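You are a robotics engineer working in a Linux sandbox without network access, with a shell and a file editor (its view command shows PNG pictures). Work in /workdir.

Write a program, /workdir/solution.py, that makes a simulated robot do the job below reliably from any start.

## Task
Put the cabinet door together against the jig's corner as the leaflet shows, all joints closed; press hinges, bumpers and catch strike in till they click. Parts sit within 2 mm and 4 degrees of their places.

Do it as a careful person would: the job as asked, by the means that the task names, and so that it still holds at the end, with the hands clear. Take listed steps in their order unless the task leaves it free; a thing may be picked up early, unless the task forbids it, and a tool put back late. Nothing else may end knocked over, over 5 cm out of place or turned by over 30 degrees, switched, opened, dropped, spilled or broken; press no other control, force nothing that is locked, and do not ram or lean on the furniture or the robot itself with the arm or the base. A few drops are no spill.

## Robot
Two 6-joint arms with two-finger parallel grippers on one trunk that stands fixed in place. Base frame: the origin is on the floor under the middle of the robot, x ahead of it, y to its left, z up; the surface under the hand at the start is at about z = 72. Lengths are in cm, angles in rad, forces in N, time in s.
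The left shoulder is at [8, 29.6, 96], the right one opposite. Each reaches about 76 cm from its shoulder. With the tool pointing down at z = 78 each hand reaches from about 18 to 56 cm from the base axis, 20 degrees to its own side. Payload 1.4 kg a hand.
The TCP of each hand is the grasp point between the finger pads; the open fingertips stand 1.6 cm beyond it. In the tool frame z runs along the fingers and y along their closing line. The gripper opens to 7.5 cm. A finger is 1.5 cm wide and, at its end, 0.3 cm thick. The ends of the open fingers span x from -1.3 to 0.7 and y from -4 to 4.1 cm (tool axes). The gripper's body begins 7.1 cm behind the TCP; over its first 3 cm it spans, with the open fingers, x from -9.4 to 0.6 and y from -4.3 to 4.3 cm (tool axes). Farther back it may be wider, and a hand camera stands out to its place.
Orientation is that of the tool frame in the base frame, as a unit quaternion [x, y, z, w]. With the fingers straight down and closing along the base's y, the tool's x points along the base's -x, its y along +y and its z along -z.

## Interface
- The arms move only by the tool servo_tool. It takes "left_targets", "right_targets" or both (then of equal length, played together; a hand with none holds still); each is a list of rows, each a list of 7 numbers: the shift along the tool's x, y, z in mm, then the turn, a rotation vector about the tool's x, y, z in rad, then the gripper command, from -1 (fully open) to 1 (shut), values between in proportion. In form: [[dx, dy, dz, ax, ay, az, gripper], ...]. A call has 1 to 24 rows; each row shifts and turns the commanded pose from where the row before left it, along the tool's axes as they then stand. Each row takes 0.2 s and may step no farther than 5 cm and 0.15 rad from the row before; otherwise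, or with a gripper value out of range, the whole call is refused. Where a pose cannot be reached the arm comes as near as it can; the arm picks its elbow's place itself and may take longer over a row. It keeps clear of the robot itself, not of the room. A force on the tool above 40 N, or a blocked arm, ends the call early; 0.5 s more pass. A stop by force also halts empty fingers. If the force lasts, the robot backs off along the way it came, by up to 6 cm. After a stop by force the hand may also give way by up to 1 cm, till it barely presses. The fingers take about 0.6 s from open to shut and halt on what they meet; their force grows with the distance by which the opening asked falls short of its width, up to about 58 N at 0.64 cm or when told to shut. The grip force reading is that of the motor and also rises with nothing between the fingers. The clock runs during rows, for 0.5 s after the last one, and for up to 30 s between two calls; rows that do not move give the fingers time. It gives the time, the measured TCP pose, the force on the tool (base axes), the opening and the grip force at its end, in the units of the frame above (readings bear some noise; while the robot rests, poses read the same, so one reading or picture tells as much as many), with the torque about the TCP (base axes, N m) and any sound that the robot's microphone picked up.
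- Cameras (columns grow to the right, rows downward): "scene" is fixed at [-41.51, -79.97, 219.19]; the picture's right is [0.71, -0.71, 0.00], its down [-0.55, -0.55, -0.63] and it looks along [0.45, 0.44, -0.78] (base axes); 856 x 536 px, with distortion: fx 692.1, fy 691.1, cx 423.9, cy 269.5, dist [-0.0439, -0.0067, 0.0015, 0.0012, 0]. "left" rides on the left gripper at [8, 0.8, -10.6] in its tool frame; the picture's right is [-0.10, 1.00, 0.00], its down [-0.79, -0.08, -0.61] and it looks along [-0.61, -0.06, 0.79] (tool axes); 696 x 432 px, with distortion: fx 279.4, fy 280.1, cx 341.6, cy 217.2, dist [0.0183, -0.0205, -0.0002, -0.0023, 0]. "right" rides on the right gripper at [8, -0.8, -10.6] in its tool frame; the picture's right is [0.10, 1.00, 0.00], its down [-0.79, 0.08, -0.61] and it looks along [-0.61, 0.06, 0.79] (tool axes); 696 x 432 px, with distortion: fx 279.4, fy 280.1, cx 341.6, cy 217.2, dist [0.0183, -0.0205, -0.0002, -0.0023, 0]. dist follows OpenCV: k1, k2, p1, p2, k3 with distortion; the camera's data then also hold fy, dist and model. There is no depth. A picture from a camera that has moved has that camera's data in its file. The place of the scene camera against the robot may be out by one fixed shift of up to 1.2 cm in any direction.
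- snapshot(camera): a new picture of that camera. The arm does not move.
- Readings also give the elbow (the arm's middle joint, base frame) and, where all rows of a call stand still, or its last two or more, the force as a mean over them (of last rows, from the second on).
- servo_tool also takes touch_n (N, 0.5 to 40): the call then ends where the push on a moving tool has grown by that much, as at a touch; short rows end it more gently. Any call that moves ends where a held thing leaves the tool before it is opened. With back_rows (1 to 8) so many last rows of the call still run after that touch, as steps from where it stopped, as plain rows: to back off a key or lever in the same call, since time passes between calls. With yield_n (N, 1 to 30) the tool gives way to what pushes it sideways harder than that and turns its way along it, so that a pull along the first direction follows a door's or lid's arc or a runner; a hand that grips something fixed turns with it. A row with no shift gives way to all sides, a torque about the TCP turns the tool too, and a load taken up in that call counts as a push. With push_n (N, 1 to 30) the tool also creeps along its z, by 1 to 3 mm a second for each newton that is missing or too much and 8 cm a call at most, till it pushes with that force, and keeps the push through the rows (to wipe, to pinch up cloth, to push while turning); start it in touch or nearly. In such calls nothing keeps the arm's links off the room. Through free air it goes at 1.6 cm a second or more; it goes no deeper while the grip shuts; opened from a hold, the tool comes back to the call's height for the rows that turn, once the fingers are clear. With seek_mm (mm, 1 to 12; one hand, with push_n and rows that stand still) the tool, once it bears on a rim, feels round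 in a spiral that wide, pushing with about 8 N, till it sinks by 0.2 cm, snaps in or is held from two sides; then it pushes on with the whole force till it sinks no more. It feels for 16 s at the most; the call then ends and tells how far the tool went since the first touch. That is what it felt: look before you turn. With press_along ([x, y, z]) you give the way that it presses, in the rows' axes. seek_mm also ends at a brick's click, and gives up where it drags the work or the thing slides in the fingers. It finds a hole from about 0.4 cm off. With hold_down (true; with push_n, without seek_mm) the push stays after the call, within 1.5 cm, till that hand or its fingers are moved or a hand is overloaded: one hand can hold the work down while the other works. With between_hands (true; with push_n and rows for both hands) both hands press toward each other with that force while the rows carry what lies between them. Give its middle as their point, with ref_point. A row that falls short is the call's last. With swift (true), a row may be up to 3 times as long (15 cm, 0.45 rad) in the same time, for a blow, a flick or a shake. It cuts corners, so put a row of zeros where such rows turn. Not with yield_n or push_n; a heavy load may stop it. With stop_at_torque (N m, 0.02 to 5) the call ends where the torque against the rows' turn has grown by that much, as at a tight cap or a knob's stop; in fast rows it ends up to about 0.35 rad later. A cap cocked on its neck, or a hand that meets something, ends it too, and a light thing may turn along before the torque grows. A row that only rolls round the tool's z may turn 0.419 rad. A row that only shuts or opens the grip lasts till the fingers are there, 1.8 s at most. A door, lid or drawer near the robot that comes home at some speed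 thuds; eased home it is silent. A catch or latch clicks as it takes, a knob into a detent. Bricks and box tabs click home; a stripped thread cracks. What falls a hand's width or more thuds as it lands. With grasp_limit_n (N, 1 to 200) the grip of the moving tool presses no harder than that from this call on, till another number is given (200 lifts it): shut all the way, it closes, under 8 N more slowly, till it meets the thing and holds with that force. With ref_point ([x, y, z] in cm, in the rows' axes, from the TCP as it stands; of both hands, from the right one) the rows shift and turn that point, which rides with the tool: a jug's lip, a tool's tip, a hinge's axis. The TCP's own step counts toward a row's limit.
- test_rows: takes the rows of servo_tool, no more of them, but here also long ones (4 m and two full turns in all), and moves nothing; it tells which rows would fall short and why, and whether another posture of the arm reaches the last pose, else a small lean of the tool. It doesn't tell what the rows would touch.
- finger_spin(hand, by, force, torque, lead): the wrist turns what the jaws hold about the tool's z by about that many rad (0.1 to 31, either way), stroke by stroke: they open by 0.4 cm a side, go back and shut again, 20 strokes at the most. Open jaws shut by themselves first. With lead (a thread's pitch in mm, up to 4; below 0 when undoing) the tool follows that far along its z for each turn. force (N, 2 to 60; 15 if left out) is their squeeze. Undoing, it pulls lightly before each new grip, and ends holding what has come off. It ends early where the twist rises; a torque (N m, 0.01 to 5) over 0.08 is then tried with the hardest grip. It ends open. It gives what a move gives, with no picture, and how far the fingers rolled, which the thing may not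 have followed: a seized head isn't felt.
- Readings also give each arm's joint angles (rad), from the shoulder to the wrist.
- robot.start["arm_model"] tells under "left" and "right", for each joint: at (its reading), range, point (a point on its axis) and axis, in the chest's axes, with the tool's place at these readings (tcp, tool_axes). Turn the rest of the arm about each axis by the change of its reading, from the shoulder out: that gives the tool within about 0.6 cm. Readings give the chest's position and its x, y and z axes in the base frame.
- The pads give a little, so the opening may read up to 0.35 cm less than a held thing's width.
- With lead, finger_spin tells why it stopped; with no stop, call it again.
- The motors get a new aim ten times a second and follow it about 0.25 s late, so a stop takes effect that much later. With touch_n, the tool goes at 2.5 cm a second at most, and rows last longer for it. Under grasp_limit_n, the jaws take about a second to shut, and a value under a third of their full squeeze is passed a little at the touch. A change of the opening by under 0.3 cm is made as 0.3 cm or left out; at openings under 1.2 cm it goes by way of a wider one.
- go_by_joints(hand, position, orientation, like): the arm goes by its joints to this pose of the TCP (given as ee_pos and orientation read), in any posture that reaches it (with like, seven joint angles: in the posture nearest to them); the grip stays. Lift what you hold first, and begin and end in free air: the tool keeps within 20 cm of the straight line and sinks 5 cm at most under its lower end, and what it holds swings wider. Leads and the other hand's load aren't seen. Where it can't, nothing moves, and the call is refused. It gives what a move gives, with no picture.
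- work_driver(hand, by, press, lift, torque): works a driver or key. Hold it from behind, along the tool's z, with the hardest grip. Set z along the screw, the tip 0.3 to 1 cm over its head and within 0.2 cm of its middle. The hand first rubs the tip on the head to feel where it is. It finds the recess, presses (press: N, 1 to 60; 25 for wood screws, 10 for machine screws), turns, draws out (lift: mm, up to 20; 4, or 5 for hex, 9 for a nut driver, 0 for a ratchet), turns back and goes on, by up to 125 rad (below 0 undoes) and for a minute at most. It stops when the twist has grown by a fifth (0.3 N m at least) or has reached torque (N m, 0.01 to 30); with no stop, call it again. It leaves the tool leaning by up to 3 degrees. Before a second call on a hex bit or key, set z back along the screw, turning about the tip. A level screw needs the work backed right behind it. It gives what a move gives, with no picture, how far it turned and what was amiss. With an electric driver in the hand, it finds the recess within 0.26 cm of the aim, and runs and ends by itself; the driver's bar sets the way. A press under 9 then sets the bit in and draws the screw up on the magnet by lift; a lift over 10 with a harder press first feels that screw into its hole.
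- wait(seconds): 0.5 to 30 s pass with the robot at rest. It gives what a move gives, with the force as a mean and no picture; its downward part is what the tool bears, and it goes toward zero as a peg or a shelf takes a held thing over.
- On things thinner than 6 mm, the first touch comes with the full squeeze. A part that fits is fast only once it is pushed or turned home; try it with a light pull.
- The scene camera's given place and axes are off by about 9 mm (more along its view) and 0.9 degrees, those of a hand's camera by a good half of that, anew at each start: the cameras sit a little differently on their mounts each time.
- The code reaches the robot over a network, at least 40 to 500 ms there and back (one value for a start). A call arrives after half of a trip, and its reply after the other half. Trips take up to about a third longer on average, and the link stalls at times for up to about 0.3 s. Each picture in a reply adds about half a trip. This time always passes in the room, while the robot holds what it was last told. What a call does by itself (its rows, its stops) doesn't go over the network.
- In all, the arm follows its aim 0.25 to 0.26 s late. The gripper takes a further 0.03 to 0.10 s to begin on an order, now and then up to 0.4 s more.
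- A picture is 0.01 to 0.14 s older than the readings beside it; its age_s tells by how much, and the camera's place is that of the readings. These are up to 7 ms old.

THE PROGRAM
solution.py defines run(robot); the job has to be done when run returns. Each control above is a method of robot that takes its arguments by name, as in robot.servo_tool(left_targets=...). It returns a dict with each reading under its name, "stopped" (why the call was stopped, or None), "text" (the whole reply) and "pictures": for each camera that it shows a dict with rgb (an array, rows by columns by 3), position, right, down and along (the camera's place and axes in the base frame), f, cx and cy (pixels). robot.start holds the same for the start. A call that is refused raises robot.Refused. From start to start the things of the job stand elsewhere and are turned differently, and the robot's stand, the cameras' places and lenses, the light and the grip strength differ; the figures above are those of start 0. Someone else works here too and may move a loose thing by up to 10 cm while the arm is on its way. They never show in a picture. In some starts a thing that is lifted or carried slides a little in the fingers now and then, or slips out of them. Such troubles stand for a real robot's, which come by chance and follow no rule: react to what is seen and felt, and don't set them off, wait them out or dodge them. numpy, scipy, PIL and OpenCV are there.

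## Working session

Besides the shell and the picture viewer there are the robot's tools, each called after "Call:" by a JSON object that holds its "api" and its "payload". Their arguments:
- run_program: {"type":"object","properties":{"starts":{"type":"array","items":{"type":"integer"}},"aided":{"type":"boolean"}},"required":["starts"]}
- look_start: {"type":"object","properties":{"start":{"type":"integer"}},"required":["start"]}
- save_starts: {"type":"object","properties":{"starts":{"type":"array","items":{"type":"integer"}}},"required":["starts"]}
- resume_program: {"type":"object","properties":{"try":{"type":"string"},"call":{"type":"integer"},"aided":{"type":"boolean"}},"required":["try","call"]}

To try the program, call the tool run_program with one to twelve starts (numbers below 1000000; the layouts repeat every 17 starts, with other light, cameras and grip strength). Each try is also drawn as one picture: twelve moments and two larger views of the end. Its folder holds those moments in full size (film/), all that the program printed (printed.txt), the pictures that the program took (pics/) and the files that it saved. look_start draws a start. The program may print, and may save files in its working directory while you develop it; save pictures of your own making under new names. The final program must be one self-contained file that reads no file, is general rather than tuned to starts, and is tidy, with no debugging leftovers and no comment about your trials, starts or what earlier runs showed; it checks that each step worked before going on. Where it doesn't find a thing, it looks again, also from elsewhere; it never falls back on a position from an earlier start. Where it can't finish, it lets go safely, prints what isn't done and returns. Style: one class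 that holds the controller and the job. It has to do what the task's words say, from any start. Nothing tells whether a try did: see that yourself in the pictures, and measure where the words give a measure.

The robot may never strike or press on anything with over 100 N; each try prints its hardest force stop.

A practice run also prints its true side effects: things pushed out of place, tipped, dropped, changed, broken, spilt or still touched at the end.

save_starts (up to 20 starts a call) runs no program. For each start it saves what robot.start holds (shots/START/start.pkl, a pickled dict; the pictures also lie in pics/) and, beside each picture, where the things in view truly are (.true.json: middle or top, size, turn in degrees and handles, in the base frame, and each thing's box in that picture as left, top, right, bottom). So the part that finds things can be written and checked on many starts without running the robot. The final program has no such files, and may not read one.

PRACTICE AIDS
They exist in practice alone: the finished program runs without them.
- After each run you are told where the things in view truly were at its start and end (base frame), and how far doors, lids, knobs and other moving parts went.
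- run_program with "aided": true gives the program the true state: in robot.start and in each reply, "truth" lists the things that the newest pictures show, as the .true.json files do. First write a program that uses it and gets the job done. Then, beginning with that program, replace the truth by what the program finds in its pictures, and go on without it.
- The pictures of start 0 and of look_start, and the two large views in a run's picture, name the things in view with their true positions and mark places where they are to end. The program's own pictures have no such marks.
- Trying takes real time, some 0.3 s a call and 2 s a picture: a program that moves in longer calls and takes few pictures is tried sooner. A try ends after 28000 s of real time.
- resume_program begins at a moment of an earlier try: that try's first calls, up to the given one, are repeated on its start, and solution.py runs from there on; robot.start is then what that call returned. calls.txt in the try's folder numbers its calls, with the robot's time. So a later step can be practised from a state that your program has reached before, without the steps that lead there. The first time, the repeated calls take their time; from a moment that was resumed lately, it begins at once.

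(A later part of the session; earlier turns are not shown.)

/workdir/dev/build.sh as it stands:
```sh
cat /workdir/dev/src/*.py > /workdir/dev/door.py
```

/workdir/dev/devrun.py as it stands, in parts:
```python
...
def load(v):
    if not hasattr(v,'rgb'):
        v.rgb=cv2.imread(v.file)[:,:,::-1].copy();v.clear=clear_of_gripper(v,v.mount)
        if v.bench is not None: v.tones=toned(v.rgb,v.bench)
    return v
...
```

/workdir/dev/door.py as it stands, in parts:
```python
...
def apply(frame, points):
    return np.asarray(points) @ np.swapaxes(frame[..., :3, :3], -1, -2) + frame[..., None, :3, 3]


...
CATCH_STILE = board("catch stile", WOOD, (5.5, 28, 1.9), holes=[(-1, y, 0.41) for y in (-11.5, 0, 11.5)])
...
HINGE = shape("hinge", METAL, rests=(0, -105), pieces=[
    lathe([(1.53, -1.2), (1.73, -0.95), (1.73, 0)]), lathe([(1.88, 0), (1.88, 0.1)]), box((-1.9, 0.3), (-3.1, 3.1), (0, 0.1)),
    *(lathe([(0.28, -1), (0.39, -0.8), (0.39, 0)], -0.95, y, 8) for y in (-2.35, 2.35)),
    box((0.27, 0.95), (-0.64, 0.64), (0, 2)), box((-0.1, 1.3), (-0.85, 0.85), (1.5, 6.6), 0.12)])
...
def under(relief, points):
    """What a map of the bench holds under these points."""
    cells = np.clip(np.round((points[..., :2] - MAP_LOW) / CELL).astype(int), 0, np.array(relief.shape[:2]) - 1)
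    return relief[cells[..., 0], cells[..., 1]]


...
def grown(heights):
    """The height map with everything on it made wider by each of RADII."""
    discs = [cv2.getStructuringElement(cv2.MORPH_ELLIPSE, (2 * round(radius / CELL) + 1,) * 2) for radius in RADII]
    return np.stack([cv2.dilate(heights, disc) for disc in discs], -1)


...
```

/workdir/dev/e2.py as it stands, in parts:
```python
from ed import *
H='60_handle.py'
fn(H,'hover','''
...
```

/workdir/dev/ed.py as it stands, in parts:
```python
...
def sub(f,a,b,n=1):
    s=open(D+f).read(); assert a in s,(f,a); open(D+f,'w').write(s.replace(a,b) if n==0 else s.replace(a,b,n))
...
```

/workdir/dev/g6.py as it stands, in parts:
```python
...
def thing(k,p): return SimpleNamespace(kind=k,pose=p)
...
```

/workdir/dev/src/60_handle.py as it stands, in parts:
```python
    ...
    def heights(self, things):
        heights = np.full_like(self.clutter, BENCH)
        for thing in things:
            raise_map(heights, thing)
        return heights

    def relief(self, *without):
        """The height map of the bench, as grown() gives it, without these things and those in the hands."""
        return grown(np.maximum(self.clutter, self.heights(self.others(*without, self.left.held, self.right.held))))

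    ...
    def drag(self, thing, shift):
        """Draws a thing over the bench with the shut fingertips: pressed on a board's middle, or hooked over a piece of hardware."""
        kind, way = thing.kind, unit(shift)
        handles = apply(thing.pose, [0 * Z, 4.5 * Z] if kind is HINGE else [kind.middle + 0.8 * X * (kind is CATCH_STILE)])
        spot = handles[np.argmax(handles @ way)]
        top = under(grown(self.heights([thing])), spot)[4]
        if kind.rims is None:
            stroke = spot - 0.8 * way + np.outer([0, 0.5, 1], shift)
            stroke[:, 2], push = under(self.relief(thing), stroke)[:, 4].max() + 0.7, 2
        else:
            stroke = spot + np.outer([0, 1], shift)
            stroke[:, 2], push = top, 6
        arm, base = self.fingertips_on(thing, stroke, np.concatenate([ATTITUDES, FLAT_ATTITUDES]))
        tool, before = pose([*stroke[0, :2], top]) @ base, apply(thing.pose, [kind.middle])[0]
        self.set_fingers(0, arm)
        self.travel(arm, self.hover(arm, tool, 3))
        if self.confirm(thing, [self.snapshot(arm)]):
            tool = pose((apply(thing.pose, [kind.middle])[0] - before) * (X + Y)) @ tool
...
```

```bash
cd /workdir/dev; cat src/40_plan.py src/50_class.py
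```

```text
# ---------------------------------------------------------------- room to move

RADII = np.array([0, 0.125, 0.25, 0.5, 1, 2], np.float32)
ATTITUDES = aimed(0, 0, 0, *grid(np.arange(-180, 180, 15), np.arange(-45, 61, 15), np.arange(-45, 46, 15)).T)
FLAT_ATTITUDES = aimed(0, 0, 0, *grid(np.arange(-180, 180, 10), [-15, 0, 15], [-67, -60, -53, 53, 60, 67]).T)


def raise_map(heights, thing):
    """Raises a height map to the thing's upper faces."""
    for piece, faces in zip(placed(thing.kind, thing.pose), thing.kind.faces):
        first, last = (np.clip((ends[:2] - MAP_LOW) / CELL + 1, 0, heights.shape).astype(int)
                       for ends in (piece.min(0) - CELL, piece.max(0)))
        patch = heights[first[0]:last[0], first[1]:last[1]]
        faces = faces @ inv(thing.pose)
        slopes = np.where(faces[:, 2] < 0, np.minimum(faces[:, 2], -1e-3), np.maximum(faces[:, 2], 1e-3))
        places = MAP_LOW + CELL * grid(*map(np.arange, first, last))
        levels = -(places @ faces[:, :2].T + faces[:, 3] - 0.02) / slopes
        top, bottom = levels[:, slopes > 0].min(1), levels[:, slopes < 0].max(1)
        np.maximum(patch, np.where(top >= bottom, top - 0.02, BENCH).reshape(patch.shape), out=patch, casting="unsafe")


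def grown(heights):
    """The height map with everything on it made wider by each of RADII."""
    discs = [cv2.getStructuringElement(cv2.MORPH_ELLIPSE, (2 * round(radius / CELL) + 1,) * 2) for radius in RADII]
    return np.stack([cv2.dilate(heights, disc) for disc in discs], -1)


def gaps(relief, points):
    """How far points are from what the map shows. Height counts double, as it is the better known."""
    return np.minimum(RADII, 2 * (points[..., 2:].astype(np.float32) - under(relief, points))).max(-1)


def gripper_points(opening):
    """Points on the gripper, its camera and its wrist, and how many times more room than the fingertips each wants."""
    levels = [1.6, 1.25, 0.9, 0.3, -0.4, -1, -1.6, -2.4, -3.5, -4.7, -6]
    sections = np.column_stack([np.interp(levels, FINGER[::-1, 0], column[::-1]) for column in FINGER.T])
    points = np.concatenate([
        *finger_points(opening, sections, np.linspace(0, 1, 4)),
        grid(np.linspace(-10.7, 0.6, 5), np.linspace(-4.3, 4.3, 5), [-7.1]), grid([-10.7, -5, 0.6], [-4.6, 0, 4.6], [-10.1]),
        grid([6.5, 10.2], [-2.6, 0, 2.6], [-13.5, -8.9]), grid([3.5, 11.6], [-2.6, 0, 2.6], [-11]),
        lathe([(4.5, -14), (4.5, -19)], WRIST[0], sides=8)])
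    return points, np.interp(points[:, 2], [-7, 0], [4, 1])


def room(arm, relief, tools, opening, load=None, least_slack=0.04, in_flight=False):
    """The room round the gripper at these poses, by its tightest point; below zero if the arm cannot get there.

    A hand in flight strays from its path, so its fingers and its load then want as much room as the rest of it.
    """
    points, wants = gripper_points(opening)
    if in_flight:
        points, wants = points if load is None else np.concatenate([points, load]), 4
    flat, points = tools.reshape(-1, 4, 4).astype(np.float32), points.astype(np.float32)
    result, reached = np.full(len(flat), -1.0), np.flatnonzero(flat[:, 2, 2] < 0.5)
    reached = reached[(gaps(relief, apply(flat[reached], points[::23])) > -2).all(1)]
    joints = joints_for(arm, flat[reached])
    reached, joints = reached[slack(joints) > least_slack], joints[slack(joints) > least_slack]
    for first in range(0, len(reached), 500):
        batch = slice(first, first + 500)
        frames, spots = forward(arm.hand, joints[batch]), apply(flat[reached[batch]], points) - np.float32(0.5 * in_flight * Z)
        body = off_body(apply(frames[:, -1], points[::2])).min(1)
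        forearm = gaps(relief, (base_of(arm) @ frames[:, 3])[:, None, :3, 3] + 4 * np.r_[np.eye(3), -np.eye(3)]).min(1)
        result[reached[batch]] = np.min([(gaps(relief, spots) / wants).min(1), body / 2, forearm / 4], 0)
    return np.maximum(result, -1).reshape(tools.shape[:-2])


def strain(arm, tools):
    """A cost for postures near the joints' limits, across the trunk, stretched or folded."""
    joints = joints_for(arm, tools)
    elbow = np.interp(joints[..., 2], [0.7, 0.9, 2.6, 2.9], [1, 0, 0, 4])
    return 0.1 / np.maximum(slack(joints), 0.01) + 5 * np.maximum(joints[..., 0] - 0.8, 0) + elbow


def awkwardness(arm, relief, tools, opening, hover=2.5):
    """The cost of working at these poses, coming straight down to them; infinite where that cannot be done."""
    clear = room(arm, relief, tools, opening)
    costs, fine = np.full(clear.shape, np.inf), clear > 0.1
    reached = slack(joints_for(arm, pose(hover * Z) @ tools[fine])) > 0.03
    costs[fine] = np.where(reached, 0.5 / clear[fine] + strain(arm, tools[fine]), np.inf)
    return costs


def route(arm, relief, goal, load):
    """The lowest way through free air to the goal, as poses to go to in turn."""
    ends = np.array([arm.tool, goal])
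    least_slack = min(0.04, slack(joints_for(arm, ends)).min() - 0.02)

    def distance(start, end):
        return length(twist_between(start, end) * np.repeat([1, 12], 3))

    def shortfall(stops):
        path = np.concatenate([between(arm, *leg, np.linspace(0, 1, int(distance(*leg)) + 2)) for leg in zip(stops, stops[1:])])
        wanted = np.minimum(0.45, 0.2 * distance(ends[:, None], path).min(0) - 0.3)
        return (np.maximum(wanted - room(arm, relief, path, arm.opening, load, least_slack, in_flight=True), 0) ** 2).sum()

    to_shoulder = (base_of(arm) @ forward(arm.hand, arm.joints)[0] - ends)[:, :3, 3] * (X + Y)
    to_ease = to_shoulder - 36 * unit(to_shoulder)
    ways = [[arm.tool, goal]]
    for back, up in sorted(grid([0, 3, 7, 12, 20], [0, 2, 4, 7, 11, 16, 22]).tolist(), key=sum)[1:]:
        rises = np.maximum(ends[:, 2, 3].min() + up - ends[:, 2, 3], 0)
        joints = joints_for(arm, pose(to_ease * back / 20 + np.outer(rises, Z)) @ ends)
        ways.append([arm.tool, *tool_for(arm, np.clip(joints, *LIMITS + [[0.05], [-0.05]])), goal])
    costs = list(itertools.takewhile(bool, map(shortfall, ways)))
    return ways[len(costs) if len(costs) < len(ways) else np.argmin(costs + np.linspace(0, 0.01, len(ways)))]


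# ---------------------------------------------------------------- grasps

def lowest(tools, opening=0):
    """How far the fingers reach down from the TCP."""
    return (finger_points(opening).reshape(-1, 3) @ np.swapaxes(tools[..., :3, :3], -1, -2))[..., 2].min(-1)


def board_grasps(kind, pitches):
    """Tool poses in a board's frame with the fingers on its long sides, what each costs, and the width between them."""
    depths, spans = ([0.7, 0.48], [0, 1.5, 3, 8.4]) if kind is PLANK else ([0.62, 1.4], np.array([0, 0.15, 0.3]) * kind.half.max())
    flip, pitch, depth, shift = grid([0, 180], pitches, depths, np.unique([spans, np.negative(spans)])).T
    tools = aimed(0, 0, 0, flip, pitch)
    tools[:, 0, 3] = shift - apply(tools, [[-0.15, 0, 1.3]])[:, 0, 0]
    tools[:, 2, 3] = kind.half[2] - depth - lowest(tools)
    costs = np.abs(shift) / 3 + (pitch / 30) ** 2 / depth + 1 / depth + (depth < 0.6) * (4 + shift ** 2)
    return turned(Z, 0 if kind is RAIL else 90) @ tools, costs, 2 * kind.half[:2].min()


def arm_grasps(pitches):
    """The same for the sides of a hinge's arm."""
    flip, pitch, height, depth = grid([0, 180], pitches, [3.2, 4.4, 5.4], [0.6, 1.1]).T
    tools = pose(0.6 * X + np.outer(height, Z)) @ aimed(0, 0, 0, flip, pitch) @ pose(np.outer(depth - 1.6, Z) + 0.2 * X)
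    return tools, np.abs(height - 4.2) / 2 + 1 / depth, 1.7


def under_pads(tools, points):
    """How far inside the fingers' outline these points lie, seen along the closing line."""
    x, _, z = np.moveaxis(apply(inv(tools), points), -1, 0)
    return np.min([1.6 - z, FINGER_FRONT - x, x - np.interp(z, FINGER[::-1, 0], FINGER[::-1, 1])], 0)


def end_on(middle, headings, depths, shifts):
    """Tool poses that close along a part's axis. They come from these headings, to these depths past the axis."""
    heading, flip, depth, shift = grid(headings, [0, 180], depths, shifts).T
    return (pose(middle * Z) @ turned(Z, heading) @ turned(Y, -90) @ turned(Z, 90 + flip)
            @ pose(np.outer(depth - 1.6, Z) + np.outer(shift + 0.2, X)))


def cup_grasps(headings):
    """Grasps across the rim of a hinge's cup and the pin next to it, clear of the foot of the arm."""
    tools = end_on(-0.55, headings, np.arange(-0.9, 0.7, 0.25), np.arange(-2.25, 2.3, 0.25))
    rim_cover = under_pads(tools, lathe([(1.45, 0)], sides=48)).max(1)
    pin_cover = under_pads(tools, [[-0.95, -2.35, 0], [-0.95, 2.35, 0]]).max(1)
    foot = -under_pads(tools, grid([0.27, 0.6, 0.95], [-0.64, 0, 0.64], [0])).max(1)
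    margin = np.minimum(foot, np.maximum(rim_cover, pin_cover + 0.15) + 0.5 * np.clip(np.minimum(rim_cover, pin_cover), -0.2, 0.3))
    return tools[margin > 0.35], 2 / margin[margin > 0.35], 1.25


def head_grasps(kind, pitches):
    """The same for the round head of a bumper or the strike; the more of its side the pads cover, the better."""
    radius, height = kind.pieces[0][16, ::2]
    flip, pitch, depth, shift = grid([0, 180], pitches, [0.15, 0.3, 0.5], [-0.25, 0, 0.25]).T
    tools = pose(height / 2 * Z) @ aimed(0, 0, 0, flip, pitch) @ pose(np.outer(depth - 1.6, Z) + np.outer(shift + 0.16, X))
    cover = np.clip(0.5 + under_pads(tools, np.linspace(0, height, 9)[:, None] * Z) / 0.5, 0, 1).mean(1)
    return tools[cover > 0.55], 8 * (1 - cover[cover > 0.55]), 2 * radius


def grasps_of(kind, spacing):
    """All grasps for a kind of thing, at pitches so many degrees apart, with their costs and widths."""
    pitches = np.arange(-180, 180, spacing)
    if kind.rims is not None:
        families = [board_grasps(kind, pitches[np.abs(pitches - 5) < 52])]
    elif kind is HINGE:
        families = [arm_grasps(pitches[np.abs(pitches) < 166]), cup_grasps(pitches[np.abs(pitches) < 53])]
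    else:
        families = [head_grasps(kind, pitches)]
    if kind is BUMPER:
        families.append((end_on(0.1, [0], [0.2], [-0.25, 0, 0.25]), np.tile([6, 4, 6], 2), 2))
    return [np.concatenate(part) for part in zip(*((tools, costs, np.full(len(tools), width)) for tools, costs, width in families))]


def outline(kind):
    """Points all round a thing, close enough together to check its room by."""
    if kind.rims is None:
        return kind.points[::3]
    counts = np.ceil(kind.half[:2] * 1.5).astype(int) + 1
    bottom = grid(*(np.linspace(-half, half, count) for half, count in zip(kind.half, counts)), [-kind.half[2]])
    return np.concatenate([kind.points, bottom[(np.abs(bottom[:, :2]) > kind.half[:2] - 0.01).any(1)]])


def levelled(thing):
    """The pose that a thing is taken by, and how much lower the fingers then go.

    A plank that leans is taken more nearly level than it lies, with the lower finger just on the bench.
    """
    if thing.kind is not PLANK or abs(thing.pose[2, 0]) < 0.1:
        return thing.pose, 0
    tilt = np.arcsin(thing.pose[2, 0])
    frame = thing.pose @ pose(turn=(tilt - np.clip(tilt, -0.15, 0.15)) * Y)
    rise = max(apply(thing.pose, PLANK.points)[:, 2].min(), BENCH) + 0.35 - apply(frame, PLANK.points)[:, 2].min()
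    return pose(rise * Z) @ frame, 0.2
# ---------------------------------------------------------------- the job

# Where the left hand looks from at first (x, y, z, yaw, pitch, lean); the right one does the same 50 cm to the right.
SURVEY = np.array([[30, 50, 86, 15, -8, 0], [45, 50, 87, 0, 25, 0], [40, 44, 86, -50, 10, 0], [30, 36, 92, -10, -20, 25],
                   [45, 28, 90, 0, 15, 0], [42, 20, 86, 40, 35, 0], [46, 12, 88, -15, 20, -20], [32, 12, 87, -65, -10, 0],
                   [28, 22, 88, 0, -22, 0], [36, 30, 88, 65, -5, 0], [40, 38, 86, -15, 42, -15]])
SWEEP = np.array([[-15, 20, 0], [8, 20, 0], [-13, -14, 0], [8, -38, 0], [10, -54, 0], [-2, -56, 0], [-15, -54, 0]])
RAY = unit(np.array([-8, 0, 11.6]))  # in the tool's axes, the line of sight to the fingertips
SIGHT = np.array([-0.33, 0, 0.944])  # in the tool's axes, the line of sight that passes just under the fingertips
BENCH_LOW, BENCH_HIGH = np.array([-28, -67]), np.array([20, 31])


class DoorJob:
    def __init__(self, robot):
        self.robot, self.clicks, self.pops, self.step = robot, 0, 0, None
        self.troubles = RuntimeError, ValueError, cv2.error, robot.Refused
        self.arms = self.left, self.right = [SimpleNamespace(
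            hand=hand, state=np.r_[JOINT_ERRORS.ravel(), np.zeros(12)], mount=drawn_mount(hand), bench=None, joints=None,
            drift=np.zeros(6), lead=np.zeros(6), trim=np.zeros(6), force=np.zeros(3), point=FINGERTIP, asked=FULL_OPENING,
            held=None, grasp=None, origin=None, parked=False)
            for hand in HANDS]
        self.read(robot.start)
        for arm in self.arms:
            arm.command = arm.reading
        self.things, self.anchors, self.wall = [], [], None
        self.clutter = np.full(np.round((MAP_HIGH - MAP_LOW) / CELL).astype(int), BENCH, np.float32)

    # ------------------------------------------------------------ controller

    def read(self, reply):
        """Takes in a reply. The joints' readings are coarser than the tool's, so they are worked out from that."""
        for arm in self.arms:
            hand = arm.hand
            reading = pose(reply[f"{hand}_ee_pos"], Rotation.from_quat(reply[f"{hand}_orientation"]).as_rotvec())
            by_joints = forward(hand, np.delete(reply[f"{hand}_joint angles"], 2))[-1]
            arm.reading = nudged(reading, twist_between(reading, by_joints) * np.repeat([0, 0.5], 3))
            joints = inverse(hand, arm.reading)
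            if arm.joints is not None:
                arm.drift = np.clip(arm.drift + (joints - arm.joints) / 0.004, -1, 1)
            arm.joints, arm.terms = joints, error_terms(arm, joints, arm.force)
            arm.tool = true_frames(hand, arm.state, joints, arm.terms)[-1]
            arm.opening = reply[f"{hand}_opening"]
            if arm.held:
                arm.held.pose = arm.tool @ inv(arm.grasp)
        self.reply = reply
        heard = reply.get("text", "").partition("heard:")[2].partition("\n")[0]
        self.clicks += "snap" in heard or "click" in heard
        self.pops += "pop" in heard

    def play(self, *moves, **options):
        """Plays paths of commanded poses, given as (arm, path); true if nothing stopped them."""
        rows = {}
        for arm, path in moves:
            steps = inv(np.concatenate([[arm.command], path[:-1]])) @ path
            grip = np.full(len(path), 1 - 2 * arm.asked / FULL_OPENING)
            rows[f"{arm.hand}_targets"] = np.column_stack([10 * steps[:, :3, 3], rotvec(steps), grip]).tolist()
        for first in range(0, len(path), 24):
            self.read(self.robot.servo_tool(**{key: part[first:first + 24] for key, part in rows.items()}, **options))
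            stopped = (self.reply["stopped"] or any(words in self.reply["text"] for words in ("out of reach", "commanded pose"))
                       or any(arm.held and arm.opening < 0.5 for arm, _ in moves))
            if stopped:
                self.note("STOPPED", self.reply["stopped"])
                break
        for arm, path in moves:
            arm.command = path[-1]
            if stopped:
                self.anchor(arm)
        return not stopped

    def anchor(self, arm):
        """Makes the commanded pose known again after a call that was cut short, by setting it to where the tool is."""
        arm.command, arm.lead, arm.force = arm.reading, np.zeros(6), np.zeros(3)
        try:
            self.read(self.robot.go_by_joints(
                hand=arm.hand, position=arm.reading[:3, 3].tolist(), like=list(self.reply[f"{arm.hand}_joint angles"]),
                orientation=Rotation.from_matrix(arm.reading[:3, :3]).as_quat().tolist()))
        except self.robot.Refused as error:
            self.note("anchor refused", error)
            arm.trim = np.zeros(6)

    def commands(self, arm, path, force):
        """What to command so that the tool truly follows a path and comes to exert a force: the joints are soft."""
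        joints, forces = joints_for(arm, path), np.linspace(arm.force, force, len(path))
        joints -= (error_terms(arm, joints, forces)[:, 1:] * arm.state[6:18].reshape(2, 6)).sum(1)
        give = bearing(arm, forward(arm.hand, joints), forces) / STIFFNESS
        for step, target in zip(np.diff(joints, axis=0), joints[1:]):
            arm.lead = np.clip(arm.lead + 3 * step, -FRICTION, FRICTION)
            target += arm.lead + arm.trim
        arm.force = np.array(force, float)
        return forward(arm.hand, np.clip(joints + give, *LIMITS + [[0.01], [-0.01]])[1:])[:, -1]

    def move(self, *ways, pace=4.0, force=(0, 0, 0), **options):
        """Moves each arm through its true poses, given as (arm, pose, ...), at so many cm a row; true unless stopped."""
        paths = [[arm.tool] for arm, *_ in ways]
        for leg in range(1, len(ways[0])):
            for count in itertools.count(1 + int(length((force - ways[0][0].force) * [1, 1, 0.25]))):
                parts = [between(way[0], path[-1], way[leg], eased(count)) for way, path in zip(ways, paths)]
                steps = np.concatenate([inv(part[:-1]) @ part[1:] for part in parts])
                swings = np.concatenate([np.diff(joints_for(way[0], part)[:, :4], axis=0) for way, part in zip(ways, parts)])
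                turn = max(length(rotvec(steps)).max(), np.abs(swings).max())
                if length(steps[:, :3, 3]).max() <= pace and turn <= min(0.12, pace / 15) or count > 70:
                    break
            for path, part in zip(paths, parts):
                path.extend(part[1:])
        moves = [(way[0], self.commands(way[0], np.array(path), force)) for way, path in zip(ways, paths)]
        moves = [(arm, np.concatenate([path, path[[-1, -1]]])) for arm, path in moves]
        for arm, _ in moves:
            arm.parked = False
        return self.play(*((arm, reachable_steps(arm.command, path)) for arm, path in moves), **options)

    def settle(self, arm, goal, tolerance=0.12):
        """Corrects a free arm till its tool is at the goal; returns how far off it stays."""
        for _ in range(6):
            error = twist_between(arm.tool, goal)
            if length(error * np.repeat([1, 4], 3)) < tolerance or length(error[:3]) > 1.5:
                break
            arm.trim = np.clip(arm.trim + 0.55 * (joints_for(arm, goal) - joints_for(arm, arm.tool)), -0.04, 0.04)
            self.move((arm, goal))
        return length(arm.tool[:3, 3] - goal[:3, 3])

    def set_fingers(self, opening, *arms, **options):
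        for arm in arms:
            arm.asked = float(np.clip(opening, 0, FULL_OPENING))
        self.play(*((arm, np.array([arm.command] * 3)) for arm in arms), **options)

    def rest(self, arm):
        for _ in range(4):
            before = arm.reading
            self.read(self.robot.wait(seconds=0.5))
            if length(before[:3, 3] - arm.reading[:3, 3]) < 0.1:
                break
            self.note("restless", length(before[:3, 3] - arm.reading[:3, 3]))

    def snapshot(self, arm):
        """A view from a hand's camera, once the arm has come to rest."""
        self.rest(arm)
        picture = self.robot.snapshot(camera=arm.hand)["pictures"][arm.hand]
        lens = np.array([[picture["f"], 0, picture["cx"] - 0.5], [0, picture["fy"], picture["cy"] - 0.5], [0, 0, 1]])
        view = SimpleNamespace(hand=arm.hand, rgb=picture["rgb"], lens=lens, distortion=np.array(picture["dist"], float),
                               joints=arm.joints, terms=arm.terms, opening=arm.opening, pose=arm.tool @ arm.mount)
        view.clear = clear_of_gripper(view, arm.mount)
        if arm.bench is not None:
            view.tones = toned(view.rgb, arm.bench)
        return view

    # ------------------------------------------------------------ calibration and survey

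    def calibrate_cameras(self):
        """Finds how each camera sits on its hand, by the fingers' outline against the wall."""
        least = dict.fromkeys(HANDS, np.inf)
        for height, pitch in ((104, 68), (110, 80), (101, 58)):
            self.move((self.left, aimed(40, 40, height, 0, pitch)), (self.right, aimed(40, -25, height, 0, pitch)))
            views = []
            for opening in (FULL_OPENING, 4):
                self.set_fingers(opening, *self.arms)
                views.append([self.snapshot(arm) for arm in self.arms])
            for arm, own in zip(self.arms, zip(*views)):
                twist, misfit = mount_from_fingers(arm.hand, own)
                self.note("fingers", arm.hand, round(misfit, 2))
                if misfit < least[arm.hand]:
                    least[arm.hand], arm.state[18:24], arm.mount = misfit, twist, nudged(drawn_mount(arm.hand), twist)
            if max(least.values()) < 0.6:
                break

    def calibrate_arms(self):
        """Finds each arm's errors and the jig, whose frame is the world from here on."""
        self.set_fingers(0, *self.arms)
        for shift in ([0, 0, 0], [1, -4, 3], [-2, 4, 5]):
            views = []
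            for stand in pose(shift) @ np.array([aimed(*row) for row in SURVEY]):
                self.move((self.left, stand), (self.right, pose(-50 * Y) @ stand))
                views.append([self.snapshot(arm) for arm in self.arms])
                if all(self.locate_jig(arm, list(own)) for arm, own in zip(self.arms, zip(*views))):
                    for arm in self.arms:
                        self.register(arm)
                    return
        raise RuntimeError("the jig isn't seen")

    def locate_jig(self, arm, views):
        """Works out an arm's errors from its views of the bench; true if they then show the jig."""
        arm.views = views
        arm.prior, arm.information = calibration(views, arm.state[18:24], 73)
        for view, camera in zip(views, modelled_cameras(views, arm.prior)[0]):
            view.pose = camera
        side = 25 * HANDS[arm.hand]
        arm.bench = bench_tone(views, plane([25, side - 30], [62, side + 30], 0.7, 72))
        for view in views:
            view.tones = toned(view.rgb, arm.bench)
        jig, share = find_jig(views)
        self.note("jig", arm.hand, round(share, 2), jig[:3, 3])
        arm.prior[24:30] = np.r_[inv(jig)[:3, 3], rotvec(inv(jig))]
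        arm.information[24:30, 24:30] = np.diag(np.repeat([1, 0.015], 3) ** -2)
        return share > 0.5

    def register(self, arm, boards=()):
        """Improves an arm's calibration by the edges of the jig and of these boards in its first views."""
        things = [(JIG, np.eye(4), np.zeros((0, 6)))] + [(thing.kind, thing.pose, freedom_of(thing.kind, thing.pose)) for thing in boards]
        state = registration(arm.views, arm.prior, arm.information, things)
        arm.state, arm.mount = state[:30], nudged(drawn_mount(arm.hand), state[18:24])
        self.read(self.reply)
```

```bash
cd /workdir; ls runs | tail -8; grep -n "###" -A400 runs/043_start105/printed.txt | cut -c1-230 | grep -v "^\S*\s*$" | head -90; cat dev/q4.py
```

```text
042_start99
043_start103
043_start104
043_start105
043_start108
043_start109
043_start117
043_start122
43:### hinge 68.3 [ 16.24 -54.51   1.01] [-0.65 -0.72 -0.24]
44-[190]  loosen [23.6  23.65 23.67 23.76 24.13 24.22] [[-3.5, 0.0], [-3.2, -1.3], [-3.2, 1.3], [-5.0, 0.0], [-4.6, 1.9], [-4.6, -1.9]]
45-[190]  fingertips 1 [ 0.51 -0.63 -0.58] 32.3
46-[207]   fit hinge 0.67 0.73 [-0.2   0.07  0.   -0.   -0.   -0.  ] [ 16.04 -54.44   1.3 ]
47-[211]  touched -0.336288574717293 1.7894126 [-0.02  1.33  0.93  0.05  2.24  1.93]
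48-[216]  dragged [-3.5  0.   0. ] [-4.3   0.11 -1.93  0.    0.04 -0.  ]
49-[238] again hinge 0.0 [ 11.49 -54.39   1.66]
50-[238] find hinge 0.79 [ 15.74 -54.6    1.22] [-0.66 -0.72 -0.23]
51-[238] find hinge 0.76 [ 15.79 -54.55   1.21] [-0.65 -0.72 -0.24]
52-[238] find hinge 0.48 [ -1.76 -63.61   0.54] [ 0.05 -0.02  1.  ]
53-[238] find hinge 0.41 [ -1.78 -63.94   0.73] [-0.04  0.05  1.  ]
54-[238]  loosen [23.49 23.63 23.69 23.99 24.05 24.14] [[-4.5, 0.0], [-6.0, 0.0], [-5.5, -2.3], [-4.2, 1.7], [-5.5, 2.3], [-4.2, -1.7]]
55-[238]  fingertips 1 [ 0.51 -0.63 -0.58] 41.8
56-[261]   fit hinge 0.64 0.69 [ 0.11  0.24  0.    0.   -0.   -0.02] [ 15.85 -54.36   1.33]
57-[271]  touched -0.21266838338501426 1.8489497 [-0.02  1.31  0.96  0.04  2.24  1.93]
58-[277]  dragged [-4.5  0.   0. ] [-5.65  0.1  -2.11  0.    0.05  0.01]
59-[298] restless 0.14999999999999905
60-[300] again hinge 0.0 [ 10.18 -54.36   1.35]
61-[300] find hinge 0.83 [ 15.75 -54.64   1.21] [-0.65 -0.71 -0.27]
62-[300] find hinge 0.79 [ 15.89 -54.47   1.27] [-0.63 -0.72 -0.29]
63-[300] find hinge 0.52 [ -1.69 -63.98   0.74] [-0.05  0.02  1.  ]
64-[300] find hinge 0.27 [ 16.19 -56.25   1.24] [-0.84 -0.53 -0.13]
65-[300]  loosen [23.79 23.81 23.88 24.31 24.55 24.59] [[-5.1, -2.1], [-5.5, 0.0], [-5.1, 2.1], [-3.9, 3.9], [-3.9, -3.9], [-6.5, -2.7]]
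66-[300]  fingertips 0 [ 0.5   0.71 -0.5 ] inf
67-[300] FAILED RuntimeError('no hand can bear down on the hinge')
68-[324] again hinge 0.84 [ 15.58 -54.56   1.53]
69-[324]  loosen [22.4  22.47 22.55 22.58 22.58 22.65] [[-2.5, -2.5], [-5.0, 0.0], [-3.5, 0.0], [-3.2, -1.3], [-3.2, 1.3], [-4.6, -1.9]]
70-[324]  fingertips 1 [ 0.54 -0.09 -0.84] 32.7
71-[345]   fit hinge 0.85 0.85 [ 0.34 -0.49  0.    0.   -0.   -0.  ] [ 15.91 -55.05   1.53]
72-[358]  touched -0.7036581012192311 2.0128472 [-0.07  1.39  0.68  0.37  1.62 -1.91]
73-[363]  dragged [-2.47 -2.47  0.  ] [-2.66 -2.41 -0.68 -0.   -0.    0.  ]
74-[377] again hinge 0.11 [ 13.09 -57.34   1.36]
75-[377] find hinge 0.84 [ 15.96 -54.83   1.42] [-0.65 -0.73 -0.18]
76-[377] find hinge 0.83 [ 15.97 -54.84   1.41] [-0.65 -0.73 -0.21]
77-[377] find hinge 0.52 [ -1.45 -63.48   0.76] [-0.03  0.04  1.  ]
78-[377] find hinge 0.31 [ 15.44 -56.08   1.25] [-0.62 -0.68 -0.4 ]
79-[377] plan hinge l inf = inf+2.2+inf+inf GOAL [-2.2 -6.   1.9] 1.0 z [-0.9   0.03 -0.43] [-0.26  0.    0.97] cam 0.9 0.3 w 1.7 3.7 SKEW -50
80-[377]  loosen [23.39 23.56 23.61 23.65 23.71 23.74] [[-6.0, 0.0], [-4.2, -4.2], [-5.5, 2.3], [-5.5, -2.3], [-3.2, -3.2], [-4.2, -1.7]]
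81-[377]  fingertips 1 [ 0.51 -0.63 -0.58] 41.5
82-[403]   fit hinge 0.56 0.56 [-0.1   0.32  0.    0.    0.   -0.03] [ 15.86 -54.51   1.42]
83-[412]  touched -0.14685384776669874 2.1000214 [-0.02  1.3   0.96  0.05  2.24  1.92]
84-[419]  dragged [-6.  0.  0.] [-7.24  0.2  -2.34  0.    0.06  0.01]
85-[441] again hinge 0.0 [  8.61 -54.24   1.6 ]
86-[441] find hinge 0.86 [ 15.74 -54.86   1.28] [-0.64 -0.73 -0.24]
87-[441] find hinge 0.83 [ 15.75 -54.85   1.31] [-0.64 -0.73 -0.25]
88-[441] find hinge 0.51 [ -1.71 -64.06   0.69] [-0.07  0.03  1.  ]
89-[441] find hinge 0.26 [ 15.95 -56.39   1.17] [ 0.61 -0.74 -0.28]
90-[441]  loosen [23.7  23.78 23.81 24.18 24.49 24.53] [[-5.5, 0.0], [-5.1, -2.1], [-5.1, 2.1], [-3.9, -3.9], [-7.0, 0.0], [-6.5, -2.7]]
91-[441]  fingertips 1 [ 0.51 -0.63 -0.58] 41.7
92-[468]   fit hinge 0.7 0.74 [ 0.15  0.24  0.    0.   -0.   -0.  ] [ 15.89 -54.62   1.29]
93-[481]  touched -0.07999847386377379 1.7982634 [-0.03  1.31  0.94  0.05  2.24  1.93]
94-[487]  dragged [-5.5  0.   0. ] [-6.72  0.17 -2.16  0.    0.06  0.01]
95-[509] again hinge 0.0 [  9.17 -54.59   1.51]
96-[509] find hinge 0.84 [ 15.8  -54.77   0.97] [-0.64 -0.72 -0.25]
97-[509] find hinge 0.63 [ 15.73 -54.29   1.27] [-0.54 -0.77 -0.34]
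98-[509] find hinge 0.57 [ -1.56 -63.86   0.66] [ 0.   -0.03  1.  ]
99-[509] find hinge 0.22 [ 15.47 -56.23   1.11] [ 0.65 -0.72 -0.23]
100-[509]  loosen [23.59 23.64 23.94 24.29 24.42 24.44] [[-6.5, 0.0], [-6.0, -2.5], [-4.6, -4.6], [-4.6, 4.6], [-8.0, 0.0], [-7.4, -3.1]]
101-[509]  fingertips 1 [ 0.51 -0.63 -0.58] 41.8
102-[534]   fit hinge 0.68 0.72 [-0.12  0.17  0.    0.    0.   -0.01] [ 15.67 -54.61   1.37]
103-[541]  touched -0.44631914894095015 1.8520178 [-0.02  1.31  0.97  0.03  2.24  1.93]
104-[548]  dragged [-6.5  0.   0. ] [-7.4   0.15 -1.84  0.    0.04  0.01]
105-[570] again hinge 0.0 [  8.24 -54.39   1.5 ]
106-[570] find hinge 0.85 [ 15.75 -54.81   1.  ] [-0.65 -0.72 -0.24]
107-[570] find hinge 0.75 [ 15.89 -54.63   1.13] [-0.59 -0.74 -0.33]
108-[570] find hinge 0.54 [ -1.44 -63.87   0.65] [-0.05 -0.05  1.  ]
109-[570] find hinge 0.26 [ 15.82 -56.18   0.86] [ 0.62 -0.73 -0.29]
110-[570]  loosen [24.78 24.81 25.05 25.12 25.7  25.78] [[-7.5, 0.0], [-6.9, -2.9], [-5.3, -5.3], [-5.3, 5.3], [-8.3, -3.4], [-6.4, -6.4]]
111-[570]  fingertips 1 [ 0.51 -0.63 -0.58] 32.7
112-[593]   fit hinge 0.69 0.74 [-0.09  0.01  0.   -0.   -0.   -0.  ] [ 15.67 -54.8    1.3 ]
113-[606]  touched -0.24824874066249603 1.7898723 [-0.03  1.3   0.99  0.01  2.23  1.92]
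114-[613]  dragged [-7.5  0.   0. ] [-8.5   0.16 -1.97  0.    0.05  0.01]
115-[635] again hinge 0.0 [  7.19 -54.56   1.42]
116-[635] find hinge 0.78 [ 15.47 -54.97   1.23] [-0.65 -0.7  -0.28]
117-[635] find hinge 0.76 [ 15.69 -54.8    1.1 ] [-0.67 -0.71 -0.23]
118-[635] find hinge 0.48 [ -1.52 -64.04   0.72] [0.05 0.08 1.  ]
119-[635] find hinge 0.48 [ -1.37 -63.81   0.96] [-0.01  0.    1.  ]
120-[635]  loosen [24.82 24.84 25.3  25.69 26.16 26.19] [[-7.9, -3.3], [-6.0, -6.0], [-8.5, 0.0], [-3.3, -7.9], [-10.0, 0.0], [-9.2, -3.8]]
121-[635]  fingertips 0 [ 0.5   0.71 -0.5 ] inf
122-[635] FAILED RuntimeError('no hand can bear down on the hinge')
123-[661] again hinge 0.84 [ 15.32 -54.96   1.43]
124-[661] plan hinge l inf = inf+2.2+inf+inf GOAL [-2.2 -6.   1.9] 1.0 z [-0.88  0.06 -0.47] [-0.26  0.    0.97] cam 0.9 0.3 w 1.7 3.7 SKEW -50
125-[661]  loosen [22.53 22.56 22.57 22.78 22.87 22.93] [[-3.5, 0.0], [-3.2, -1.3], [-3.2, 1.3], [-5.0, 0.0], [-2.5, -2.5], [-4.6, -1.9]]
126-[661]  fingertips 1 [ 0.67 -0.3  -0.68] 21.4
127-[675]   fit hinge 0.44 0.45 [-0.02  0.02  0.    0.    0.   -0.02] [ 15.3  -54.94   1.43]
128-[685]  touched -0.5925550973064686 1.9538693 [-0.11  1.35  0.72  0.17  1.79  0.55]
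129-[691]  dragged [-3.5  0.   0. ] [-4.12  0.27 -1.8   0.    0.04  0.01]
130-[710] again hinge 0.01 [ 11.39 -54.73   1.38]
131-[710] find hinge 0.83 [ 15.56 -54.86   1.3 ] [-0.69 -0.7  -0.19]
132-[710] find hinge 0.68 [ 15.84 -54.66   1.37] [-0.67 -0.7  -0.25]
import sys; sys.argv=sys.argv[:1]
exec(open('p6.py').read())
QUIET=()
for i in (3,):
    j=restore(REAL[i],None); j.robot=Fake(j);j.troubles=(RuntimeError,)
    for a in j.arms: a.command=a.reading;a.trim*=0;a.held=None;a.asked=a.opening
    j.read(j.robot.rep())
    for t in j.things:
        if t.kind in HARDWARE and t.pose[0,3]>10:
            t0=time.time(); _,stile,seat=next(r for r in SEATS if r[0] is t.kind)
            goal=next(r[1] for r in DOOR if r[0] is stile)@pose([seat])
            j.loosen(t,goal,3.5); print(time.time()-t0)
```

```bash
cd /workdir; ls runs/043_start105 runs/043_start105/pics | head -40; ls shots/3 shots/3/pics; cat shots/3/pics/*scene*.true.json | python3 -c "
import json,sys
d=json.load(sys.stdin)
for t in (d if isinstance(d,list) else d.get('things',d)): print(t)" | cut -c1-250
```

```text
runs/043_start105:
calls.txt
ck_cal.pkl
film
film.png
pics
printed.txt
solution.py
views.pkl

runs/043_start105/pics:
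000_left.json
000_left.png
000_right.json
000_right.png
000_scene.json
000_scene.png
005_left.json
005_left.png
007_right.json
007_right.png
011_left.json
011_left.png
013_right.json
013_right.png
018_left.json
018_left.png
020_right.json
020_right.png
024_left.json
024_left.png
026_right.json
026_right.png
030_left.json
030_left.png
032_right.json
032_right.png
036_left.json
036_left.png
038_right.json
shots/3:
pics
start.pkl

shots/3/pics:
000_left.json
000_left.png
000_left.true.json
000_right.json
000_right.png
000_right.true.json
000_scene.json
000_scene.png
000_scene.true.json
{'name': 'hinge stile', 'centre': [52.5, 35.6, 72.9], 'size': [28.0, 5.5, 1.9], 'yaw': 2.0, 'tilt': 0, 'foot_top_z': [72.0, 73.9], 'box': [196, 257, 281, 417]}
{'name': 'catch stile', 'centre': [47.9, 26.5, 72.9], 'size': [28.0, 5.5, 1.9], 'yaw': 3.0, 'tilt': 0, 'foot_top_z': [72.0, 73.9], 'box': [252, 262, 295, 340]}
{'name': 'door rail', 'centre': [43.9, 45.6, 72.9], 'size': [5.0, 13.4, 1.9], 'yaw': -95.0, 'tilt': 0, 'foot_top_z': [72.0, 73.9], 'box': [172, 362, 217, 448]}
{'name': 'door rail', 'centre': [63.2, 44.6, 72.9], 'size': [5.0, 13.4, 1.9], 'yaw': -104.0, 'tilt': 0, 'foot_top_z': [72.0, 73.9], 'box': [154, 261, 187, 337]}
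{'name': 'door plank', 'centre': [52.4, -17.3, 73.2], 'size': [19.4, 4.4, 0.6], 'yaw': -4.0, 'tilt': 5, 'foot_top_z': [72.0, 74.3], 'box': [487, 182, 550, 278]}
{'name': 'door plank', 'centre': [47.7, -24.5, 73.2], 'size': [19.4, 4.4, 0.6], 'yaw': 1.0, 'tilt': 0, 'foot_top_z': [72.9, 73.5], 'box': [530, 188, 601, 288]}
{'name': 'door plank', 'centre': [44.1, -31.8, 73.2], 'size': [19.4, 4.4, 0.6], 'yaw': -1.0, 'tilt': 0, 'foot_top_z': [72.9, 73.5], 'box': [576, 191, 645, 292]}
{'name': 'cup hinge', 'centre': [75.8, -37.7, 73.1], 'size': [6.2, 3.8, 7.8], 'yaw': -41.0, 'tilt': 105, 'foot_top_z': [70.3, 76.0], 'box': [538, 74, 581, 104]}
{'name': 'cup hinge', 'centre': [50.2, -40.2, 73.1], 'size': [6.2, 3.8, 7.8], 'yaw': -87.0, 'tilt': 105, 'foot_top_z': [70.3, 76.0], 'box': [609, 174, 649, 217]}
{'name': 'press-in bumper', 'centre': [47.6, -3.1, 73.3], 'size': [1.4, 1.4, 2.0], 'yaw': 150.0, 'tilt': 90, 'foot_top_z': [72.6, 74.0], 'box': [452, 273, 461, 285]}
{'name': 'catch strike', 'centre': [74.0, -23.3, 72.9], 'size': [1.8, 1.8, 1.8], 'yaw': -67.0, 'tilt': 0, 'foot_top_z': [72.0, 73.8], 'box': [493, 117, 503, 128]}
{'name': 'press-in bumper', 'centre': [59.4, -35.9, 72.7], 'size': [1.4, 1.4, 2.0], 'yaw': 161.0, 'tilt': 90, 'foot_top_z': [72.0, 73.4], 'box': [585, 158, 593, 170]}
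{'name': 'leg socket', 'centre': [42.5, -53.5, 74.0], 'size': [5.2, 5.2, 4.0], 'yaw': -97.0, 'tilt': 0, 'foot_top_z': [72.0, 76.0], 'box': [698, 190, 734, 222]}
{'name': 'leg socket', 'centre': [51.5, -53.5, 74.0], 'size': [5.2, 5.2, 4.0], 'yaw': -82.0, 'tilt': 0, 'foot_top_z': [72.0, 76.0], 'box': [673, 150, 710, 183]}
{'name': 'leg socket', 'centre': [42.5, -62.5, 74.0], 'size': [5.2, 5.2, 4.0], 'yaw': -85.0, 'tilt': 0, 'foot_top_z': [72.0, 76.0], 'box': [746, 177, 775, 208]}
{'name': 'leg socket', 'centre': [51.5, -62.5, 74.0], 'size': [5.2, 5.2, 4.0], 'yaw': -93.0, 'tilt': 0, 'foot_top_z': [72.0, 76.0], 'box': [731, 158, 743, 165]}
```

```bash
cd /workdir/dev; cat ed.py; python3 - <<'E'
from ed import *
f='60_handle.py'
sub(f,'''        handles = apply(thing.pose, [0 * Z, 4.5 * Z] if kind is HINGE else [kind.middle + 0.8 * X * (kind is CATCH_STILE)])
        spot = handles[np.argmax(handles @ way)]
        top = under(grown(self.heights([thing])), spot)[4]
        if kind.rims is None:
            stroke = spot - 0.8 * way + np.outer([0, 0.5, 1], shift)
            stroke[:, 2], push = under(self.relief(thing), stroke)[:, 4].max() + 0.7, 2
''','''        spot = apply(thing.pose, [kind.pieces[0].mean(0) + 0.8 * X * (kind is CATCH_STILE)])[0]
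        top = under(grown(self.heights([thing])), spot)[4]
        if kind.rims is None:
            stroke = spot - 1.2 * way + np.outer([0, 0.5, 1], shift)
            stroke[:, 2], push = max(under(self.relief(thing), stroke)[:, 4].max() + 0.7, top - 1.6), 2
''')
E
sh build.sh; time python3 q4.py 2>&1 | tail -20; cat p6.py
```

```text
import re
D='/workdir/dev/src/'
def sub(f,a,b,n=1):
    s=open(D+f).read(); assert a in s,(f,a); open(D+f,'w').write(s.replace(a,b) if n==0 else s.replace(a,b,n))
def fn(f,name,new):
    """replace a function or method by name"""
    s=open(D+f).read()
    m=re.search(r'^( *)(@staticmethod\n *)?def '+name+r'\(.*?(?=^\1(?:def |@|# ---|class |[A-Z_]+[ ,].*=)|^[^ \n]|\Z)',s,re.S|re.M); assert m,(f,name)
    tail=m[0][len(m[0].rstrip('\n')):]
    open(D+f,'w').write(s[:m.start()]+(new.strip('\n')+tail if new.strip() else '')+s[m.end():])
def add(f,new):
    s=open(D+f).read(); open(D+f,'w').write(s.rstrip('\n')+'\n'+new.rstrip('\n')+'\n')
  [0]  loosen [inf inf inf inf inf inf] [[1.3, 3.2], [0.0, 3.5], [-1.3, 3.2], [-2.5, 2.5], [-3.2, 1.3], [-3.5, 0.0]]
Traceback (most recent call last):
  File "/workdir/dev/q4.py", line 12, in <module>
    j.loosen(t,goal,3.5); print(time.time()-t0)
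    ~~~~~~~~^^^^^^^^^^^^
  File "/workdir/dev/door.py", line 1858, in loosen
    raise RuntimeError(f"no hand gets at the {kind.name}")
RuntimeError: no hand gets at the hinge
# whole job on a kinematic fake robot: plans and routes
from p2 import *
import door as D
D.FRICTION[:]=0; D.marks_seen=lambda *a:1
class Fake:
    class Refused(Exception): pass
    def __init__(s,j):
        s.j=j;s.t=0;s.n=0;s.p={a.hand:a.reading for a in j.arms};s.o={a.hand:a.opening for a in j.arms};s.w={};s.heard=''
    def rep(s):
        r=dict(stopped=None,time=s.t,text=s.heard);s.heard='';s.n+=1;s.t+=.3
        for h,p in s.p.items():
            r[h+'_ee_pos']=p[:3,3];r[h+'_orientation']=Rotation.from_matrix(p[:3,:3]).as_quat();r[h+'_joint angles']=np.insert(inverse(h,p),2,0);r[h+'_opening']=s.o[h];r[h+'_ft_force']=0
        return r
    def servo_tool(s,**kw):
        for h in HANDS:
            rows=kw.get(h+'_targets')
            if rows is None: continue
            for r in np.array(rows):
                assert length(r[:3])<=50 and length(r[3:6])<=.15
                s.p[h]=s.p[h]@pose(r[:3]/10,r[3:6])
                if slack(inverse(h,s.p[h]))<0: print('   !!UNREACH',h,inverse(h,s.p[h]))
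            s.o[h]=(1-r[6])/2*7.5
            if s.o[h]<.01: s.o[h]=s.w.get(h,0)
            else: s.w.pop(h,0) if not s.picking else 0
            n=len(rows)
        s.t+=.5+.2*n
        return s.rep()
    picking=False
    def wait(s,seconds): s.t+=seconds; return s.rep()
    def go_by_joints(s,**k): return s.rep()
QUIET=('  fit',' closed',' in hand',' put',' at',' touched',' swept',' wiggled',' press',' pushed','  short','SEATED',' ground',' dragged',' jab',' push')
DoorJob.note=lambda s,*w:0 if w[0].startswith(QUIET) else print('  [%.0f]'%s.robot.t,*w)
DoorJob.snapshot=lambda s,a:(s.robot.wait(1.5),SimpleNamespace(pose=np.eye(4)))[1]
DoorJob.refit=lambda s,t,*a,**k:t.pose
DoorJob.correction=lambda s,*a:np.eye(4)
DoorJob.find_again=lambda s,t:s.look(t.pose[:3,3],24,2)
def wrap(name,f):
    o=getattr(DoorJob,name); setattr(DoorJob,name,lambda s,*a,**k:f(o,s,*a,**k))
def pick(o,s,t,step):
    s.robot.w[step.arm.hand]=step.width-.1; s.robot.picking=True
    try: return o(s,t,step)
    finally: s.robot.picking=False
wrap('pick',pick)
def touch(o,s,arm,tool): s.descend(arm,tool,1); return 0
wrap('touch',touch)
def push(o,s,t,way,force):
    p=t.pose;o(s,t,way,force); d=(t.goal-p)[:3,3]; shift_to(t,pose(d*way+way[0]*d*Z)@p)
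wrap('push',push)
def drag(o,s,t,sh): p=t.pose;print('   DRAG',sh);o(s,t,sh);t.pose=pose(sh)@p
wrap('drag',drag)
def insert(o,s,step,stile,seat):
    p=stile.pose;s.travel(step.arm,s.hover(step.arm,step.release@step.arm.grasp,3));s.descend(step.arm,step.release@step.arm.grasp,1)
wrap('insert',insert)
def bear(o,s,arm,tool):
    give=np.abs(bearing(arm,forward(arm.hand,joints_for(arm,tool)),Z)/STIFFNESS).max(); print('     static %.0f N'%(.16/give),'q3 %.2f'%arm.joints[2])
    s.clicks+=not arm.held
wrap('bear_down',bear)
oroute=D.route
def route(arm,relief,goal,load):
    t0=time.time();way=oroute(arm,relief,goal,load); dt=time.time()-t0
    path=np.concatenate([between(arm,*p,np.linspace(0,1,25)) for p in zip(way,way[1:])])
    r=room(arm,relief,path,arm.opening,load,0,True); away=length(twist_between(np.array([arm.tool,goal])[:,None],path)*np.repeat([1,12],3)).min(0)
    bad=np.minimum(.45,.2*away-.3)-r
    if bad.max()>0.25 or dt>4: print('     ROUTE',arm.hand,'short %.2f at %d/%d away %.1f room %.2f'%(bad.max(),bad.argmax(),len(path),away[bad.argmax()],r[bad.argmax()]),arm.tool[:3,3],goal[:3,3],'dt %.1f'%dt,'held' if arm.held else '')
    return way
D.route=route
REAL={int(f.split('start')[1].split('/')[0])%17:f for f in sorted(glob.glob('/workdir/runs/0[34][0-9]_start*/ck_cal.pkl')) if f.split('/')[3]>='037'}
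REAL={**{int(f[9:-4]):f for f in glob.glob('cache/cal*.pkl')},**{k:f for k,f in REAL.items() if f.split('/')[3]>='040'}}
for i in map(int,sys.argv[1:]):
    if i in REAL: j=restore(REAL[i],None)
    else:
        j=synth(i,False); j.clutter[(j.clutter<4)]=BENCH; j.anchors=j.things[:1]
        if len(j.all(PLANK))<3: j.things.append(thing_at(PLANK,pose([-15,15,-.3])))
        for t in j.things: t.home=False
    print('layout',i,CORN[i],'real' if i in REAL else '',flush=True); t0=time.time()
    j.robot=Fake(j);j.troubles=(RuntimeError,)
    for a in j.arms: a.command=a.reading;a.trim*=0;a.held=None;a.asked=a.opening
    j.read(j.robot.rep())
    try:
        j.clear_jig(); j.build(); j.fit_hardware(); j.close_up()
        for a in j.arms: j.park(a)
    except RuntimeError as e: print('FAIL',e)
    print('cpu %.0f'%(time.time()-t0),'calls',j.robot.n,'t %.0f'%j.robot.t,flush=True)
real	0m3.073s
user	0m1.753s
sys	0m0.497s
```

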